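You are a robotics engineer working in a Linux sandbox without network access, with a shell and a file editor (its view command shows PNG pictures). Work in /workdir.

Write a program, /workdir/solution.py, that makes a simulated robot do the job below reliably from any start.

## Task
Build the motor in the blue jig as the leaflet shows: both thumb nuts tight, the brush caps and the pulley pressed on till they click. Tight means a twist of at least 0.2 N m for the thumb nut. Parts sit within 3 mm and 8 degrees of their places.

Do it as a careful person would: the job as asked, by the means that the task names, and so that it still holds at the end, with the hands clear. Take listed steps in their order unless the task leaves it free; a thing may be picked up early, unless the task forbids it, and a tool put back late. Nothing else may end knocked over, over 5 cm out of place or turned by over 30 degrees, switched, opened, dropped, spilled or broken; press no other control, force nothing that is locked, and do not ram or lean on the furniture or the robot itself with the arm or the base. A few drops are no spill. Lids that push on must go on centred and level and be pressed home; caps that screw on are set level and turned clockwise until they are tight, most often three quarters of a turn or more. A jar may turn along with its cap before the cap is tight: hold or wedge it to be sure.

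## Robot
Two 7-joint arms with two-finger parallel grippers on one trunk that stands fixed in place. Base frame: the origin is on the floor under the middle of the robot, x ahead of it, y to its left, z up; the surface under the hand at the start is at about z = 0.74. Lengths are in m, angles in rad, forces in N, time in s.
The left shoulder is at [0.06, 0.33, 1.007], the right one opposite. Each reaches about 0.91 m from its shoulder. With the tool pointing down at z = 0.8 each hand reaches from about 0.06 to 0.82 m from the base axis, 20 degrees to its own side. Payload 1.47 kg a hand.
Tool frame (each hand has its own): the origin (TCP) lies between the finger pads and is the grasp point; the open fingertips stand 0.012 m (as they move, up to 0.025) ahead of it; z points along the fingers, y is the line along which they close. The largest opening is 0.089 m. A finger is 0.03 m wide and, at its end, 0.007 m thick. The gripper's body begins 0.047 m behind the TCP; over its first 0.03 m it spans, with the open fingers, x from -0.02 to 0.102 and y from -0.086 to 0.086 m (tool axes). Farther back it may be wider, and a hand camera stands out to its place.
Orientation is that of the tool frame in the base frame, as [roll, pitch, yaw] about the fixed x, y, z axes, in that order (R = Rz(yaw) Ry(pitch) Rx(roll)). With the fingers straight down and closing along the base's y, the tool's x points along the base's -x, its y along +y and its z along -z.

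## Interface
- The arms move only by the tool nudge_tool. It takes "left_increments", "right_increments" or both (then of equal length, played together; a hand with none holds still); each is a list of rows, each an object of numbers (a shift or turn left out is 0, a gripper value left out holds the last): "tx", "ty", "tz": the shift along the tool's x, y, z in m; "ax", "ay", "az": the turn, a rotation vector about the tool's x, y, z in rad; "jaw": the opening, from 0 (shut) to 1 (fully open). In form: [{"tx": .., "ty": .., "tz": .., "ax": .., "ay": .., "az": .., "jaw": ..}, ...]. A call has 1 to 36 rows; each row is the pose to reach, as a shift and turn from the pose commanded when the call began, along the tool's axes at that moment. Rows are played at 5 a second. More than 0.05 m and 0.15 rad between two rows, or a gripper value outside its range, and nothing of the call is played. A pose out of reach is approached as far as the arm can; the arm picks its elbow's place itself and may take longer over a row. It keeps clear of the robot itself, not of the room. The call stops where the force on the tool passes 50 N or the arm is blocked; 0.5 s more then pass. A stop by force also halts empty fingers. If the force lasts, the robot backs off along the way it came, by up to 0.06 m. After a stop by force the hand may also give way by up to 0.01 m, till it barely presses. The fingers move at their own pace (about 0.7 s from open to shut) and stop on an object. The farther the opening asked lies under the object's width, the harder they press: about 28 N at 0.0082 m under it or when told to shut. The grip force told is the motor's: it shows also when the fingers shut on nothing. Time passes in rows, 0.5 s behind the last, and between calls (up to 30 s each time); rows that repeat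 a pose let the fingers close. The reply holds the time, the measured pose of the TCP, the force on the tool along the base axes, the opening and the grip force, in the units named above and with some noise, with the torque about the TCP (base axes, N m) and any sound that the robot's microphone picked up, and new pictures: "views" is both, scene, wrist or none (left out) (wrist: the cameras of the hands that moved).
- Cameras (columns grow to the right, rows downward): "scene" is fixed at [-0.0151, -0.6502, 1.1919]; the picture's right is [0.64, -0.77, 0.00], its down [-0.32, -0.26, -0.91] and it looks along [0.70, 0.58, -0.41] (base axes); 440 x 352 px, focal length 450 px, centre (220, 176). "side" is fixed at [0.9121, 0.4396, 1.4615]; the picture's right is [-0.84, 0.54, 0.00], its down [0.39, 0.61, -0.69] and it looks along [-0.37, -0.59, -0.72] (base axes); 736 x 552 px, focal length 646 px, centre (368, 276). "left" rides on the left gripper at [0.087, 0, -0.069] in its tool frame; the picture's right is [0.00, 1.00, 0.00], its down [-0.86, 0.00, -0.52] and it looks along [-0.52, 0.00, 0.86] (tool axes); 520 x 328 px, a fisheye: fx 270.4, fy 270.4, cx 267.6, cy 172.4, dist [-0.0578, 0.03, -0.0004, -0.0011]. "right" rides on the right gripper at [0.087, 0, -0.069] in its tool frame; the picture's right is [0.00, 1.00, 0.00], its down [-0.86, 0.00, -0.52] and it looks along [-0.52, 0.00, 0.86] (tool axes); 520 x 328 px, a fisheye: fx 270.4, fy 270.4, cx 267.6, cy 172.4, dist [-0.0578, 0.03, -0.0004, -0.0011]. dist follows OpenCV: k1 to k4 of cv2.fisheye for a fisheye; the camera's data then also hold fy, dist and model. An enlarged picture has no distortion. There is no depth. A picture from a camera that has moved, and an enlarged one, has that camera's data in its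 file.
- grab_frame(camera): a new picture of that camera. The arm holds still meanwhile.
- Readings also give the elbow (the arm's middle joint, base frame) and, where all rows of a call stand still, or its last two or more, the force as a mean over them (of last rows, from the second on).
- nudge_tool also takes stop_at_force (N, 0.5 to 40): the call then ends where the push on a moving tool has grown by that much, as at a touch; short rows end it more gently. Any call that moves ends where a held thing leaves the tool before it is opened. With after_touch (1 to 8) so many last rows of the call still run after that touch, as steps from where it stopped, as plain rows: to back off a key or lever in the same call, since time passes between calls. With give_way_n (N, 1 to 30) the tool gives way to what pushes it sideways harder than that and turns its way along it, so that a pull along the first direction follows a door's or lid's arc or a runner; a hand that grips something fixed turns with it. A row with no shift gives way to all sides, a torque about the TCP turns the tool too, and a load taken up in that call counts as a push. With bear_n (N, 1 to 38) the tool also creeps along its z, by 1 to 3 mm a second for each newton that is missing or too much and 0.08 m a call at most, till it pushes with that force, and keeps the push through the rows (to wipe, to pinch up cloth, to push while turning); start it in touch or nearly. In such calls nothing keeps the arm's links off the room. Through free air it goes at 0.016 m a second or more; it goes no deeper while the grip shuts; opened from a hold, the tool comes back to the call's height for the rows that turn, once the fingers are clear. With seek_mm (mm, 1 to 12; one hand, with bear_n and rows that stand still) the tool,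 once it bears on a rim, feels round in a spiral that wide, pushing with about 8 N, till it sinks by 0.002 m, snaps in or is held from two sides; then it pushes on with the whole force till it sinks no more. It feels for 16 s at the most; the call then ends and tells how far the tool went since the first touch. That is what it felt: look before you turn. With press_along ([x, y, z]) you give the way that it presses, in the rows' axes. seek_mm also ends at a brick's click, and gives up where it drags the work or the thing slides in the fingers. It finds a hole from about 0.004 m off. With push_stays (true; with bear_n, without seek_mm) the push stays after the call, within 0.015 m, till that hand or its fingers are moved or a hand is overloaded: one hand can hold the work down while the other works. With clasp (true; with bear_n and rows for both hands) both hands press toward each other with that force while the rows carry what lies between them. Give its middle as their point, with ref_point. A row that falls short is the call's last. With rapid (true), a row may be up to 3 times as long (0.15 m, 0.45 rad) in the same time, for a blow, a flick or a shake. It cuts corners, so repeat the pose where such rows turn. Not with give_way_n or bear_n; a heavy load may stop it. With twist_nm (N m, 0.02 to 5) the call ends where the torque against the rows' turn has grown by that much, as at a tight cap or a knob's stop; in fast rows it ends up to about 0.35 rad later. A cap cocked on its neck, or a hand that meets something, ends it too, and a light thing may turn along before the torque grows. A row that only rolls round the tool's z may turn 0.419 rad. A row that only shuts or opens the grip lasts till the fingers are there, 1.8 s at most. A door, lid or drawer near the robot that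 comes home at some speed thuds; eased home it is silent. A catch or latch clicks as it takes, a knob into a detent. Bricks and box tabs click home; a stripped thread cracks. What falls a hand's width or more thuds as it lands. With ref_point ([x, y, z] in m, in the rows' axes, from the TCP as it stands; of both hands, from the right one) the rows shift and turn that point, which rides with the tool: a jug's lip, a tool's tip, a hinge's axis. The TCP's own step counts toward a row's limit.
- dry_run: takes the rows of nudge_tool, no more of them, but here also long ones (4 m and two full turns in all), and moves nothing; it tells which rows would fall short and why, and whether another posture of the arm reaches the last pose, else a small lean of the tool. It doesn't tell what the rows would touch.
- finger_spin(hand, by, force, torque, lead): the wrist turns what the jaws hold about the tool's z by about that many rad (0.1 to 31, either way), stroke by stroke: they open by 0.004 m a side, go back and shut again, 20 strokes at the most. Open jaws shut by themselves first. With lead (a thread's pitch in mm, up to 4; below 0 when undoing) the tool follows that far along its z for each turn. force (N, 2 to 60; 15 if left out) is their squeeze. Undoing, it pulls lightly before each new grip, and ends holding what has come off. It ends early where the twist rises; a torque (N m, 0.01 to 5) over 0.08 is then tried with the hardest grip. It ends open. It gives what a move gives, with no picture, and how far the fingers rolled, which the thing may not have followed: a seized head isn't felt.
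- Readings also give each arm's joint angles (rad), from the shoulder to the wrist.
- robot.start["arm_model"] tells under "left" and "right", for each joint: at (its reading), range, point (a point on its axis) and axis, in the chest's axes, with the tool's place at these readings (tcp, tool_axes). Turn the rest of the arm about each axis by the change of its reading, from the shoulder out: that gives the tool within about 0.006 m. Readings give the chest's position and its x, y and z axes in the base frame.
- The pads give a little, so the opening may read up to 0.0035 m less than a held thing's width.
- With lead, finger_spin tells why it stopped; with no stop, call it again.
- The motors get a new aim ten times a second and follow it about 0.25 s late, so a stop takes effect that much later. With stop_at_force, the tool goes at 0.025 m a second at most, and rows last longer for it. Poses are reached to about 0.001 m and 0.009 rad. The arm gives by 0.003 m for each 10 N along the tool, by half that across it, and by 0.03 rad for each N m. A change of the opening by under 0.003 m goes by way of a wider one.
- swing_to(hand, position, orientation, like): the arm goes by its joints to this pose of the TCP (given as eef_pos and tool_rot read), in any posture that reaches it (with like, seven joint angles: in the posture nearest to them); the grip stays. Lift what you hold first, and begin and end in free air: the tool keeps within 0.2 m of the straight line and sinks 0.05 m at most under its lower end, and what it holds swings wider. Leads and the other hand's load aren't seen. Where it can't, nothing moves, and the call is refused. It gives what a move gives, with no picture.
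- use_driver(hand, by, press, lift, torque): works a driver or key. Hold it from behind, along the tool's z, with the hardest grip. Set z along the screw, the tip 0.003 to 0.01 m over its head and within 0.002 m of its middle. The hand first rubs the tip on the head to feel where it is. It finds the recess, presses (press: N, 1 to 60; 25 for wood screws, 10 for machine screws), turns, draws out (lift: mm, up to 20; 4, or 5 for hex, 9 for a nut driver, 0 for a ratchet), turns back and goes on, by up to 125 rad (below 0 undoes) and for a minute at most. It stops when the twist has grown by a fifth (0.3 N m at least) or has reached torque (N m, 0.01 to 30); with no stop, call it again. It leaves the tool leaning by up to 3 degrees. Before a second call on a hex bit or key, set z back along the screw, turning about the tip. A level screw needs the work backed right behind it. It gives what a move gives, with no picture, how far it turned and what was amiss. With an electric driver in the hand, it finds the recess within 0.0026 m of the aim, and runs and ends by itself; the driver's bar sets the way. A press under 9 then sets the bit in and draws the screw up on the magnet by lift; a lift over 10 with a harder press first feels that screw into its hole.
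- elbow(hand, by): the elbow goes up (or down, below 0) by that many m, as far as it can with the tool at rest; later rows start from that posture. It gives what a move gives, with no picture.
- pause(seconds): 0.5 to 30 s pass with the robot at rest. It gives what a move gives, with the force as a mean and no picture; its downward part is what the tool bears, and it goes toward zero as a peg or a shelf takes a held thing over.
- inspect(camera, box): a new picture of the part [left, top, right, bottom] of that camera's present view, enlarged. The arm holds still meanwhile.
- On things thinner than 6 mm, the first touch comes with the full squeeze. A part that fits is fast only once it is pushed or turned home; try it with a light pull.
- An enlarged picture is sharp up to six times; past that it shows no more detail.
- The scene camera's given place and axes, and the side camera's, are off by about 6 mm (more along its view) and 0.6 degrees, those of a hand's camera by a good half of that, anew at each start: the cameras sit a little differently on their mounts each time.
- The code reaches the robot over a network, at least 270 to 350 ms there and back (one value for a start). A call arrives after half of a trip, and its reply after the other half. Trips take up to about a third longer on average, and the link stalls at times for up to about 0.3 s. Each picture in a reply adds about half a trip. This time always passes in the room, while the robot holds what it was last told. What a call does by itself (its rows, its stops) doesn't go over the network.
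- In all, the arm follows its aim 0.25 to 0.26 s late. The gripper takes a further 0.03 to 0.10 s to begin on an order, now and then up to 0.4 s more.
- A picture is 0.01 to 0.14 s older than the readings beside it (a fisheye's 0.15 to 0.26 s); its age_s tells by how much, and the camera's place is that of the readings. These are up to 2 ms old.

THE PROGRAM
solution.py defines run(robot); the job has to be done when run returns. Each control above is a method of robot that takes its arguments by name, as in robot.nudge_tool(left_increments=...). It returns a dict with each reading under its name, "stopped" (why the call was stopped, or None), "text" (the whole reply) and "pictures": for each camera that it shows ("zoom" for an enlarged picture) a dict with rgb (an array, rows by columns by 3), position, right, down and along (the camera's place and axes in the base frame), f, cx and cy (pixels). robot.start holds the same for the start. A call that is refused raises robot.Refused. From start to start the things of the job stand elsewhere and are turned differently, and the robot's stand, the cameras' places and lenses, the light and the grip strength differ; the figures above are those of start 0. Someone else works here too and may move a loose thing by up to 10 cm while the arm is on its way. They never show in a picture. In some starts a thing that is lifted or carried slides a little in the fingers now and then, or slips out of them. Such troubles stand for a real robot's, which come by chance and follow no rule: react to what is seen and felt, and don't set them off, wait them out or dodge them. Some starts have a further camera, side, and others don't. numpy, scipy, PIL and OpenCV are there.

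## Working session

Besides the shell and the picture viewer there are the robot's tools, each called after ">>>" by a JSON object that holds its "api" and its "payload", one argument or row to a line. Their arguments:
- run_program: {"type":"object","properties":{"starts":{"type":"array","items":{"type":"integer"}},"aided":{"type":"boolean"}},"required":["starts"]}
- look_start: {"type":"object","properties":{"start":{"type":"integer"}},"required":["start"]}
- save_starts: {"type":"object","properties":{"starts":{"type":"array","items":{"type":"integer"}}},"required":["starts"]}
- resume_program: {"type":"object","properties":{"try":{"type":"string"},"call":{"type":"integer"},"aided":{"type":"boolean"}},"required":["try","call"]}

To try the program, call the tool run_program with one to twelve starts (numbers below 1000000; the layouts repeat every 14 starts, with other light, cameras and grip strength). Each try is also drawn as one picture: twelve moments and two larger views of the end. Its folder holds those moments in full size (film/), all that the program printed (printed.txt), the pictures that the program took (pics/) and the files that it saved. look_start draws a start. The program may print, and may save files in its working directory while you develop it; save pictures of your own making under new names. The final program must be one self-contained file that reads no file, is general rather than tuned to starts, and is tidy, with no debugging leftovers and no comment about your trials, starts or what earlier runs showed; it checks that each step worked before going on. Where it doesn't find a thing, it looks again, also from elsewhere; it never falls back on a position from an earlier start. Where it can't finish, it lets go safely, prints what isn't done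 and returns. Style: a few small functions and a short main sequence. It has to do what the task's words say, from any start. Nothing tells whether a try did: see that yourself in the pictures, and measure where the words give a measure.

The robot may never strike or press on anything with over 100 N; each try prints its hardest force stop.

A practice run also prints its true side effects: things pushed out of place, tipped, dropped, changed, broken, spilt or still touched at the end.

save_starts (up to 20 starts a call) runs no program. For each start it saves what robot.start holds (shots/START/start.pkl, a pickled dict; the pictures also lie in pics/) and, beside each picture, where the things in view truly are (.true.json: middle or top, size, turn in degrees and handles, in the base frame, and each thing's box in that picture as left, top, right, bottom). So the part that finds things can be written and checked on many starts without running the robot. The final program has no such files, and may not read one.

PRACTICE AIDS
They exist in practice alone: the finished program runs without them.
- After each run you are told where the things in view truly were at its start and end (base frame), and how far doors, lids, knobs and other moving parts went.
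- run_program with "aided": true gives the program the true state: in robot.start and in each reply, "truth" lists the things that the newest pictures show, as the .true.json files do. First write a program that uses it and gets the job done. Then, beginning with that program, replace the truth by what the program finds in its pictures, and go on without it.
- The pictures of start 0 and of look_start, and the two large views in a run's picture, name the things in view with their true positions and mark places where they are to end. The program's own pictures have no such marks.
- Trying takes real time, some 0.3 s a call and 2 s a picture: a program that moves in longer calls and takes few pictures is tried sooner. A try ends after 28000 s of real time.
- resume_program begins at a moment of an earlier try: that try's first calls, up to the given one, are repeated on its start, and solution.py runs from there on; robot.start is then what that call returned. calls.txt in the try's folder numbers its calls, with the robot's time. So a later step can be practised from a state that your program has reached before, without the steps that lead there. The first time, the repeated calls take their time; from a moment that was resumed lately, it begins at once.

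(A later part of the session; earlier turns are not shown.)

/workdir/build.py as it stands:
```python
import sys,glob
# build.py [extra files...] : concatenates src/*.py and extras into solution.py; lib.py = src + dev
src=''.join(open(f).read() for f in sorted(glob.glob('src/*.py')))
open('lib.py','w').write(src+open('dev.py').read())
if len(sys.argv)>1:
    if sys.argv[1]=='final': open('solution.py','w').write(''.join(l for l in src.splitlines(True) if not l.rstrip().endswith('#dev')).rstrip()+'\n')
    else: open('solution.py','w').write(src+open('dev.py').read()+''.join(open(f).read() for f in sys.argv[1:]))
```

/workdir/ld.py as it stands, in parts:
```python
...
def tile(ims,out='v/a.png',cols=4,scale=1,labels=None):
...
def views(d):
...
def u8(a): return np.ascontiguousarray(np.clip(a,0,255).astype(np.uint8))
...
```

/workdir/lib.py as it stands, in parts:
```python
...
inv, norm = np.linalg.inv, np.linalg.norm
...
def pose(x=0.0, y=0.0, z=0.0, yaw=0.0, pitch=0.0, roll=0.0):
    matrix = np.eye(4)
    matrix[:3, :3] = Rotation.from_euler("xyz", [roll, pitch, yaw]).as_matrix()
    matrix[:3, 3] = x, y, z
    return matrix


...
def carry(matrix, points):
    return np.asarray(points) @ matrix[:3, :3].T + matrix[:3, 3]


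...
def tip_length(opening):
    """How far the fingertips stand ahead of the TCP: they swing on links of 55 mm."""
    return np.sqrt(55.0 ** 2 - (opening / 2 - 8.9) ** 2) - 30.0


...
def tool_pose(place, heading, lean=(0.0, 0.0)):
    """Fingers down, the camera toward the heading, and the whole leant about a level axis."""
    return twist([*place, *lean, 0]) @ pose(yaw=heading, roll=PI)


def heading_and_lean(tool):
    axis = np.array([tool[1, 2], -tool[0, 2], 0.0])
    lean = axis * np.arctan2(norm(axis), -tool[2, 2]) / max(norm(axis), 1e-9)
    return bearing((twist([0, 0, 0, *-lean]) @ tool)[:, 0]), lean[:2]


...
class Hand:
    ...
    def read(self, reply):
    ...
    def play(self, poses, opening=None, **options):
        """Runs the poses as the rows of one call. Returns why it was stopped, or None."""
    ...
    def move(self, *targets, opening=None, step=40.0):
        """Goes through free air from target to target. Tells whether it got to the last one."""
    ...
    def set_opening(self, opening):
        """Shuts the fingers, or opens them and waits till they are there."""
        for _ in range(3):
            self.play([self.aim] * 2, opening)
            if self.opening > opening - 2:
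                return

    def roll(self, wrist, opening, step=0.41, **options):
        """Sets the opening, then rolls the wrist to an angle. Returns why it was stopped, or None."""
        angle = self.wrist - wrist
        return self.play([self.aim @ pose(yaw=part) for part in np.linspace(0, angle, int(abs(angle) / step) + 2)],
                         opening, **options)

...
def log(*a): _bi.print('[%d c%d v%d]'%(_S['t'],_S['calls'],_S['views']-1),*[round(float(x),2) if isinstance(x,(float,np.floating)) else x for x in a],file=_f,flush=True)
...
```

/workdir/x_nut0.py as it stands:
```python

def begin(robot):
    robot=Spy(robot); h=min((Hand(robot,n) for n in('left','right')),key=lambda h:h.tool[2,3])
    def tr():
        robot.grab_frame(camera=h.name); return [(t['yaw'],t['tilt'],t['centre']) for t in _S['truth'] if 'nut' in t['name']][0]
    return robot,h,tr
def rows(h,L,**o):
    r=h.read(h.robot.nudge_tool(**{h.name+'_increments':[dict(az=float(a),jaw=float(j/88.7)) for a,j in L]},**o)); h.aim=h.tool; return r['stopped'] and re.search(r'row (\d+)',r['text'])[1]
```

```bash
cd /workdir && cat > x_nut.py <<'EOF'
def run(robot):
    robot,h,tr=begin(robot)
    h.set_opening(34); c=h.tool[:3,3].copy()
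    h.roll(0,34); hd=heading_and_lean(h.tool)[0]
    log(c,tr())
    mid=np.array([c[0],c[1],750+115.])
    for tilt in(0.0,0.04,0.08,0.14):
        T=tool_pose((c[0],c[1],750+106+tip_length(26)),hd+0.15); out=[]
        piv=carry(inv(T),mid); W=pose(*piv)@pose(roll=tilt)@pose(*-piv)
        for tw in(.17,.19,.21,.24,.28):
            h.set_opening(36); h.move(T,step=5); h.set_opening(0); w=h.opening
            h.play([T@W]*3); f=h.force; tq=h.torque
            st=h.play([T@pose(yaw=.06*k)@W for k in range(1,7)],twist_nm=tw); out.append((tw,bool(st),round(w,1),round(h.opening,1),h.squeeze))
            if not st: break
        log(tilt,*out,f,tq,tr())
    h.set_opening(36); h.move(T,step=5)
    for tq in(.21,.25,.3):
        h.read(robot.finger_spin(hand=h.name,by=3,force=60,torque=tq,lead=1)); log(tq,tr())
EOF
python3 build.py x_nut0.py x_nut.py
```

```text
(no output)
```

>>> {"api": "resume_program", "payload": {
  "try": "022_start70",
  "call": 361,
  "aided": true
}}

```text
start 70: the program ran to its end; ended at 1009 s after 37 calls; force stops 0; side effects: none; picture: runs/029_start70/film.png
truly, at the start (base frame, m): studded end bell middle [0.621, 0.004, 0.8], turned 106.0 degrees; bronze bush middle [0.52, 0.153, 0.749], turned 7.0 degrees; bronze bush middle [0.482, 0.066, 0.749], turned 126.0 degrees; oil ring middle [0.417, 0.17, 0.744], turned -154.0 degrees; oil ring middle [0.751, 0.118, 0.744], turned -72.0 degrees; field ring middle [0.665, 0.172, 0.766], turned -85.0 degrees; armature middle [0.877, 0.114, 0.799], turned -122.0 degrees; stud sleeve middle [0.699, 0.047, 0.785], turned -90.0 degrees; stud sleeve middle [0.699, -0.011, 0.785], turned -90.0 degrees; thrust collar middle [0.465, -0.168, 0.744], turned -73.0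 degrees; top end bell middle [0.577, -0.287, 0.764], turned -77.0 degrees; thick washer middle [0.583, -0.42, 0.744], turned -113.0 degrees; brush cartridge middle [0.502, -0.191, 0.75], turned 106.0 degrees; thick washer middle [0.488, -0.072, 0.744], turned 15.0 degrees; brush cartridge middle [0.758, -0.275, 0.75], turned -170.0 degrees; thumb nut middle [0.714, -0.386, 0.747], turned 18.0 degrees
truly, at the end (base frame, m): studded end bell middle [0.564, -0.144, 0.81], turned 89.0 degrees; bronze bush middle [0.565, -0.145, 0.856], turned -39.0 degrees; oil ring middle [0.565, -0.144, 0.851], turned -103.0 degrees; field ring middle [0.565, -0.144, 0.788], turned -147.0 degrees; armature middle [0.565, -0.145, 0.819], turned -106.0 degrees; stud sleeve middle [0.565, -0.098, 0.799], turned -15.0 degrees; stud sleeve middle [0.564, -0.191, 0.799], turned -76.0 degrees; top end bell middle [0.565, -0.145, 0.832], turned 89.0 degrees; thick washer middle [0.564, -0.191, 0.851], turned -86.0 degrees; brush cartridge middle [0.502, -0.191, 0.75], turned 106.0 degrees; thick washer middle [0.565, -0.098, 0.851], turned -92.0 degrees; brush cartridge middle [0.758, -0.275, 0.75], turned -170.0 degrees; thumb nut middle [0.565, -0.098, 0.862], turned 111.0 degrees; brush cap middle [0.391, -0.139, 0.747], turned -8.0 degrees; thumb nut middle [0.563, -0.19, 0.862], turned -79.0 degrees; brush cap middle [0.403, -0.35, 0.747], turned -137.0 degrees
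```

```bash
cd /workdir && grep -v '   > nudge' runs/029_start70/out.txt | cut -c1-500
```

```text
[905 c5 v1] [565.5 -98.6 881.5] (118.0, 0, [0.565, -0.099, 0.862])
[914 c11 v1] 0.0 (0.17, False, 25.1, 25.1, 20.9) [ 0.9  0.7 -0.3] [ 0.   -0.01  0.03] (117.0, 0, [0.565, -0.099, 0.862])
[924 c17 v1] 0.04 (0.17, False, 25.2, 25.2, 21.0) [ 0.1  3.  -0.1] [-0.18 -0.01 -0.03] (117.0, 0, [0.565, -0.098, 0.862])
[933 c23 v1] 0.08 (0.17, False, 25.8, 26.1, 21.2) [-2.1  0.6  2.5] [-0.22 -0.01  0.03] (116.0, 0, [0.565, -0.099, 0.862])
[943 c29 v1] 0.14 (0.17, False, 25.8, 26.5, 20.3) [-0.6  1.  -1.6] [-0.12 -0.01 -0.07] (116.0, 0, [0.565, -0.098, 0.863])
[967 c32 v1]    > finger_spin ['fingers rolled: 3.002', 'strokes: 3'] 
[967 c33 v1] 0.21 (114.0, 0, [0.565, -0.098, 0.862])
[987 c34 v1]    > finger_spin ['fingers rolled: 3.002', 'strokes: 3'] 
[987 c35 v1] 0.25 (112.0, 0, [0.565, -0.098, 0.862])
[1008 c36 v1]    > finger_spin ['fingers rolled: 3.002', 'strokes: 2'] 
[1008 c37 v1] 0.3 (111.0, 0, [0.565, -0.098, 0.862])
```

```bash
cd /workdir && cat ld.py; grep -n "thumb nut" -A6 runs/022_start70/out.txt | cut -c1-200 | head -24; grep -n "stroke" runs/022_start70/out.txt | cut -c1-150; grep -n "torque grew" runs/022_start*/out.txt | cut -c1-110
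```

```text
import pickle,glob,numpy as np,cv2,sys
from PIL import Image
def run_dir(n): return sorted(glob.glob('runs/%03d_*'%n))[0] if n>=0 else sorted(glob.glob('runs/*'))[n]
def load(n): return pickle.load(open(run_dir(n)+'/log.pkl','rb'))
def tile(ims,out='v/a.png',cols=4,scale=1,labels=None):
    ims=[cv2.resize(np.ascontiguousarray(i),None,fx=scale,fy=scale,interpolation=cv2.INTER_AREA if scale<1 else cv2.INTER_CUBIC) for i in ims]
    h=max(i.shape[0] for i in ims);w=max(i.shape[1] for i in ims); cols=min(cols,len(ims))
    M=np.zeros((h*((len(ims)+cols-1)//cols),w*cols,3),np.uint8)
    for k,i in enumerate(ims):
        if i.ndim==2: i=np.dstack([i]*3)
        if labels: cv2.putText(i,str(labels[k]),(3,14),0,0.5,(255,255,0),1,cv2.LINE_AA)
        M[(k//cols)*h:(k//cols)*h+i.shape[0],(k%cols)*w:(k%cols)*w+i.shape[1]]=i
    Image.fromarray(M).save(out)
np.set_printoptions(precision=4,suppress=True,linewidth=160)
def ray(p,uv):
    q=(np.atleast_2d(uv)-[p['cx'],p['cy']])/p['f']
    if p.get('model')=='fisheye':
        td=np.hypot(*q.T); t=td.copy(); k=p['dist']
        for _ in range(10): t=td/(1+k[0]*t**2+k[1]*t**4+k[2]*t**6+k[3]*t**8)
        c=np.c_[q*(np.sin(t)/td)[:,None],np.cos(t)]
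    else: c=np.c_[q,np.ones(len(q))]
    return c@np.array([p['right'],p['down'],p['along']])
def onz(p,uv,z):
    d=ray(p,np.array(uv,float)); return p['position']+d*((z-p['position'][2])/d[:,2])[:,None]
def views(d):
    import lib
    out=[]
    with open(d+'/views.pkl','rb') as f:
        while True:
            try: q,c,t,o=pickle.load(f)
            except EOFError: break
            out.append((q,c,t,o))
    class L:
        def __len__(s): return len(out)
        def __getitem__(s,i):
            if isinstance(i,slice): return [s[k] for k in range(len(out))[i]]
            q,c,t,o=out[i]; v=lib.View(dict(q,rgb=cv2.imdecode(q['rgb'],1)[...,::-1]),c,t,o); v.n=i; return v
    return L()
def u8(a): return np.ascontiguousarray(np.clip(a,0,255).astype(np.uint8))
def draw(v,items,others=(),zoom=1,crop=None,gamma=1):
    import lib
    im=cv2.resize(u8(255*(v.rgb/255)**gamma),None,fx=zoom,fy=zoom,interpolation=cv2.INTER_CUBIC); allp=[]
    for k,(kind,T) in enumerate(items):
        X,n=lib.outline(v,kind,T,others); uv=(v.project(lib.carry(T,X))+.5)*zoom-.5; allp.append(uv)
        for u in uv: cv2.circle(im,tuple(np.rint(u*16).astype(int)),10,(255,0,255),-1,cv2.LINE_AA,4)
    if crop:
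        c=np.vstack(allp); c=(c.min(0)+c.max(0))/2; im=cv2.getRectSubPix(im,(crop,crop),tuple(map(float,c)))
    return im
def sdir(s): return ('runs/008_start%d' if s in(0,1,7) else 'runs/009_start%d')%s
30:[123 c71 v35]    cand thumb nut 0.83 0.96 [ 657.33 -151.98  739.13    0.      0.      0.  ]
31:[123 c71 v35]    cand thumb nut 0.81 0.97 [ 713.78 -385.66  739.27    0.      0.      0.  ]
32:[123 c71 v35]    cand thumb nut 0.33 0.43 [ 758.56 -279.66  736.54    0.      0.      0.  ]
33:[123 c71 v35]    cand thumb nut 0.33 0.48 [ 507.9  -195.97  738.16    0.      0.      0.  ]
34:[123 c71 v35] found thumb nut 0.92 [ 713.78 -385.66  739.85    0.      0.      0.  ]
35:[123 c71 v35] found thumb nut 0.91 [ 657.33 -151.98  739.85    0.      0.      0.  ]
36-[123 c71 v35]    cand bronze bush 0.77 0.86 [481.98  66.48 739.76   0.     0.     0.  ]
37-[123 c71 v35]    cand bronze bush 0.65 0.89 [519.53 153.89 740.22   0.     0.     0.  ]
38-[123 c71 v35]    cand bronze bush 0.4 0.47 [688.06 119.11 729.29   0.     0.     0.  ]
39-[123 c71 v35]    cand bronze bush 0.26 0.33 [706.05  56.79 735.49   0.     0.     0.  ]
40-[123 c71 v35]    cand bronze bush 0.23 0.57 [677.35 138.27 745.31   0.     0.     0.  ]
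41-[123 c71 v35]    cand bronze bush 0.22 0.31 [702.33  32.12 740.37   0.     0.     0.  ]
--
210:[616 c280 v93] STEP thumb nut right 1.81 grip [ 0.   30.85  0.    0.  ] from [ 657. -152.  740.    0.    0.   15.] to [ 565. -192.  855.    0.    0.   16.] real 1274
211-[620 c282 v94]   sight 0.8 [-0.22 -0.35  0.    0.    0.    0.  ]
212-[622 c283 v94]   at [-0.33 -1.1   0.09  0.32  0.   -0.01]
213-[624 c285 v95]   held 25.3 0.9 [-0.14 -0.24 -0.11 -0.35  0.05 -0.  ]
214-[630 c288 v96]   load 0.85 [-0.09  0.1   0.   -0.    0.   -0.  ] slid 0.86 [ 0.46  0.19  0.47  0.46 -0.48 -0.01]
215-[630 c289 v97]   guide stud 0.99 [-0.26 -0.27]
216-[636 c291 v97]   down 5.9 [-0.81 -0.62] [ 0.2 -1.5  0.2]
--
229:[783 c327 v99] STEP thumb nut right 2.31 grip [ 0.   30.85  0.    0.  ] from [ 714. -386.  740.    0.    0.  -30.] to [564. -99. 855.   0.   0.  31.] real 1917
230-[791 c329 v100]   sight 0.8 [0.2 0.2 0.  0.  0.  0. ]
231-[793 c330 v100]   at [ 1.29 -0.85  0.69 -0.21  0.23  0.02]
219:[703 c310 v98]   stroke 0.24 38.92 20.8 0.02 [-1.4 -1.9 -0.4] [ 0.01  0.69 -0.89]
220:[714 c312 v98]   stroke 0.24 44.48 21.1 0.05 [ 1.5  1.1 -3.2] [ 0.11  0.39 -1.09]
221:[726 c314 v98]   stroke 0.24 50.03 20.7 0.14 [-1.2  3.5 -0.6] [ 0.61  1.29 -1.39]
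222:[737 c316 v98]   stroke 0.24 55.61 20.4 0.16 [0.5 2.6 0.2] [ 0.81  1.99 -1.19]
223:[748 c318 v98]   stroke 0.24 61.17 21.0 0.09 [-0.5  1.2 -0.4] [ 0.21  1.39 -1.09]
224:[759 c320 v98]   stroke 0.2 66.74 21.0 0.04 [-0.2 -0.1 -2.8] [ 0.61  0.59 -1.29]
225:[772 c322 v98]   stroke 0.2 72.31 20.8 0.12 [0.9 0.8 0. ] [-0.59  1.29 -1.49]
227:[778 c324 v98]   stroke 0.2 73.16 20.9 -0.11 [ 2.5  1.4 -0.1] [1.21 0.49 0.11]
238:[876 c357 v104]   stroke 0.24 38.66 20.6 0.09 [1.7 0.9 0.3] [ 0.82 -0.74 -0.39]
239:[888 c359 v104]   stroke 0.24 44.2 21.0 0.06 [-2.8 -0.8 -1.3] [ 1.22 -1.34 -0.79]
240:[899 c361 v104]   stroke 0.24 49.73 21.0 0.11 [ 0.1 -0.6 -0.7] [ 1.62 -0.24 -0.89]
241:[910 c363 v104]   stroke 0.24 55.26 20.6 0.12 [-0.3 -2.   0.6] [ 1.12 -0.54 -0.79]
242:[920 c365 v104]   stroke 0.24 60.79 20.9 0.07 [ 1.4 -0.9 -1.6] [ 1.42 -0.84 -0.59]
243:[932 c367 v104]   stroke 0.2 66.31 20.5 0.08 [-0.8 -0.1  0. ] [ 1.72 -0.34 -1.09]
244:[943 c369 v104]   stroke 0.2 71.84 21.0 0.11 [-0.4 -0.4  0.4] [ 1.72 -0.34 -1.09]
245:[954 c371 v104]   stroke 0.2 77.36 20.7 0.09 [-0.1 -1.7  0.2] [ 0.72 -0.84 -0.99]
246:[965 c373 v104]   stroke 0.2 82.9 21.0 0.09 [ 2.  -1.2  0.3] [ 1.32 -0.84 -1.09]
247:[976 c375 v104]   stroke 0.2 88.43 21.1 0.12 [ 1.7 -1.3  0.1] [ 1.12 -0.84 -0.79]
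248:[987 c377 v104]   stroke 0.2 93.97 20.8 0.09 [ 0.2 -0.8  0.4] [ 1.02 -0.94 -1.89]
249:[999 c379 v104]   stroke 0.2 99.51 20.7 0.02 [ 1.  -2.  -0.5] [ 0.92 -0.74 -0.89]
250:[1009 c381 v104]   stroke 0.2 105.05 21.2 0.06 [ 1.8 -1.8  0. ] [ 1.42 -0.24 -1.09]
251:[1020 c383 v104]   stroke 0.2 110.59 20.9 0.05 [ 0.  -2.  -1.1] [ 1.12 -0.74 -0.59]
253:[1026 c385 v104]   stroke 0.2 111.14 20.9 -0.03 [-0.2 -1.1 -0.2] [ 0.52 -0.94 -1.19]
runs/022_start59/out.txt:220:[765 c324 v101]    > nudge_tool ['stopped in row 4 (right hand): the torque grew 
runs/022_start59/out.txt:237:[912 c367 v107]    > nudge_tool ['stopped in row 4 (right hand): the torque grew 
runs/022_start60/out.txt:218:[676 c299 v98]    > nudge_tool ['stopped in row 5 (left hand): the torque grew by
runs/022_start60/out.txt:230:[776 c333 v104]    > nudge_tool ['stopped in row 12 (right hand): the torque grew
runs/022_start61/out.txt:236:[797 c339 v111]    > nudge_tool ['stopped in row 4 (right hand): the torque grew 
runs/022_start61/out.txt:248:[892 c372 v117]    > nudge_tool ['stopped in row 11 (right hand): the torque grew
runs/022_start62/out.txt:217:[663 c304 v98]    > nudge_tool ['stopped in row 4 (right hand): the torque grew b
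runs/022_start62/out.txt:229:[770 c339 v104]    > nudge_tool ['stopped in row 13 (left hand): the torque grew 
runs/022_start63/out.txt:240:[826 c343 v113]    > nudge_tool ['stopped in row 4 (right hand): the torque grew 
runs/022_start63/out.txt:255:[955 c382 v119]    > nudge_tool ['stopped in row 3 (right hand): the torque grew 
runs/022_start64/out.txt:219:[698 c309 v98]    > nudge_tool ['stopped in row 16 (right hand): the torque grew 
runs/022_start64/out.txt:231:[796 c342 v104]    > nudge_tool ['stopped in row 10 (right hand): the torque grew
runs/022_start65/out.txt:222:[714 c317 v107]    > nudge_tool ['stopped in row 5 (left hand): the torque grew b
runs/022_start65/out.txt:239:[834 c357 v113]    > nudge_tool ['stopped in row 12 (right hand): the torque grew
runs/022_start66/out.txt:235:[780 c330 v107]    > nudge_tool ['stopped in row 8 (right hand): the torque grew 
runs/022_start66/out.txt:248:[881 c365 v113]    > nudge_tool ['stopped in row 4 (right hand): the torque grew 
runs/022_start67/out.txt:224:[738 c315 v98]    > nudge_tool ['stopped in row 15 (right hand): the torque grew 
runs/022_start67/out.txt:236:[835 c348 v104]    > nudge_tool ['stopped in row 11 (right hand): the torque grew
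runs/022_start68/out.txt:228:[791 c334 v107]    > nudge_tool ['stopped in row 3 (right hand): the torque grew 
runs/022_start68/out.txt:241:[902 c370 v113]    > nudge_tool ['stopped in row 4 (right hand): the torque grew 
runs/022_start69/out.txt:219:[720 c320 v101]    > nudge_tool ['stopped in row 4 (right hand): the torque grew 
runs/022_start69/out.txt:232:[817 c354 v107]    > nudge_tool ['stopped in row 10 (left hand): the torque grew 
runs/022_start70/out.txt:226:[778 c324 v98]    > nudge_tool ['stopped in row 3 (right hand): the torque grew b
runs/022_start70/out.txt:252:[1026 c385 v104]    > nudge_tool ['stopped in row 3 (right hand): the torque grew
```

```bash
cd /workdir && python3 build.py && python3 -c "
from ld import *
V=views('runs/022_start70')
tile([u8(V[i].rgb) for i in (94,95,96)],cols=3,scale=0.7)
"
```

```text
(no output)
```

View /workdir/v/a.png

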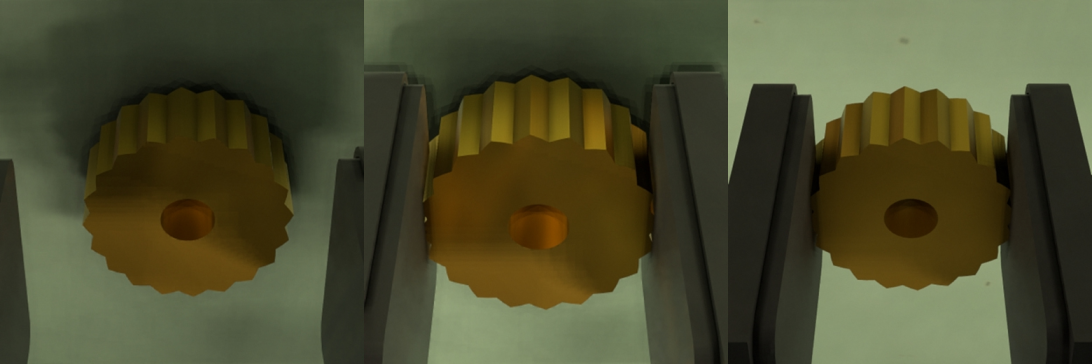

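```bash
cd /workdir && cat > x_nut.py <<'EOF'
def run(robot):
    robot,h,tr=begin(robot)
    h.set_opening(34); c=h.tool[:3,3].copy()
    h.roll(2.9,34); log(c,tr())
    def home(w):
        h.roll(w,34)
    for tw in(.19,.205,.22):
        out=[]
        home(2.9)
        for k in range(7):
            if h.wrist<-2: home(2.8)
            st=rows(h,[(0,0),(.41,0),(.82,0)],twist_nm=tw); out.append((st,round(float(h.wrist),2))); h.set_opening(34)
        log('fresh',tw,*out,tr())
    for tw in(.19,.205,.22):
        home(2.9)
        st=rows(h,[(0,0)]+[(.41*(1+k//3),0) for k in range(35)],twist_nm=tw)
        log('stopgo',tw,st,tr())
    for tw in(.19,.205):
        home(2.9)
        st=rows(h,[(0,0)]+[(.01*k+.05,0) for k in range(35)],twist_nm=tw)
        log('slow',tw,st,tr())
    h.set_opening(34)
EOF
python3 build.py x_nut0.py x_nut.py
```

```text
(no output)
```

>>> {"api": "resume_program", "payload": {
  "try": "022_start70",
  "call": 361,
  "aided": true
}}

```text
start 70: the program ran to its end; ended at 1055 s after 70 calls; force stops 0; side effects: none; picture: runs/030_start70/film.png
truly, at the start (base frame, m): studded end bell middle [0.621, 0.004, 0.8], turned 106.0 degrees; bronze bush middle [0.52, 0.153, 0.749], turned 7.0 degrees; bronze bush middle [0.482, 0.066, 0.749], turned 126.0 degrees; oil ring middle [0.417, 0.17, 0.744], turned -154.0 degrees; oil ring middle [0.751, 0.118, 0.744], turned -72.0 degrees; field ring middle [0.665, 0.172, 0.766], turned -85.0 degrees; armature middle [0.877, 0.114, 0.799], turned -122.0 degrees; stud sleeve middle [0.699, 0.047, 0.785], turned -90.0 degrees; stud sleeve middle [0.699, -0.011, 0.785], turned -90.0 degrees; thrust collar middle [0.465, -0.168, 0.744], turned -73.0 degrees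; top end bell middle [0.577, -0.287, 0.764], turned -77.0 degrees; thick washer middle [0.583, -0.42, 0.744], turned -113.0 degrees; brush cartridge middle [0.502, -0.191, 0.75], turned 106.0 degrees; thick washer middle [0.488, -0.072, 0.744], turned 15.0 degrees; brush cartridge middle [0.758, -0.275, 0.75], turned -170.0 degrees; thumb nut middle [0.714, -0.386, 0.747], turned 18.0 degrees
truly, at the end (base frame, m): studded end bell middle [0.564, -0.145, 0.81], turned 89.0 degrees; bronze bush middle [0.565, -0.145, 0.856], turned -39.0 degrees; oil ring middle [0.565, -0.145, 0.851], turned -102.0 degrees; field ring middle [0.565, -0.145, 0.788], turned -147.0 degrees; armature middle [0.564, -0.145, 0.819], turned -106.0 degrees; stud sleeve middle [0.565, -0.099, 0.799], turned -15.0 degrees; stud sleeve middle [0.564, -0.192, 0.799], turned -76.0 degrees; top end bell middle [0.565, -0.146, 0.832], turned 89.0 degrees; thick washer middle [0.563, -0.191, 0.851], turned -86.0 degrees; brush cartridge middle [0.502, -0.191, 0.75], turned 106.0 degrees; thick washer middle [0.565, -0.099, 0.851], turned -92.0 degrees; brush cartridge middle [0.758, -0.275, 0.75], turned -170.0 degrees; thumb nut middle [0.565, -0.099, 0.862], turned 105.0 degrees; brush cap middle [0.391, -0.139, 0.747], turned -8.0 degrees; thumb nut middle [0.563, -0.191, 0.862], turned -79.0 degrees; brush cap middle [0.403, -0.35, 0.747], turned -137.0 degrees
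```

```bash
cd /workdir && grep -v '   > nudge' runs/030_start70/out.txt | cut -c1-500
```

```text
[906 c5 v1] [565.5 -98.6 881.5] (118.0, 0, [0.565, -0.099, 0.862])
[931 c21 v1] fresh 0.19 (None, 2.1) (None, 1.33) (None, 0.55) (None, -0.21) (None, -0.98) ('3', -1.08) (None, -1.82) (116.0, 0, [0.565, -0.099, 0.862])
[962 c38 v1] fresh 0.2 (None, 1.82) (None, 1.05) (None, 0.26) (None, -0.51) (None, -1.26) (None, -2.0) (None, 1.71) (114.0, 0, [0.565, -0.1, 0.862])
[985 c54 v1] fresh 0.22 (None, 2.07) (None, 1.28) (None, 0.52) (None, -0.27) (None, -1.02) (None, -1.77) (None, -2.52) (112.0, 0, [0.565, -0.099, 0.862])
[994 c57 v1] stopgo 0.19 12 (113.0, 0, [0.564, -0.1, 0.863])
[1004 c60 v1] stopgo 0.2 18 (112.0, 0, [0.564, -0.1, 0.863])
[1021 c63 v1] stopgo 0.22 None (109.0, 0, [0.565, -0.1, 0.862])
[1038 c66 v1] slow 0.19 None (107.0, 0, [0.565, -0.1, 0.862])
[1053 c69 v1] slow 0.2 None (105.0, 0, [0.565, -0.099, 0.862])
```

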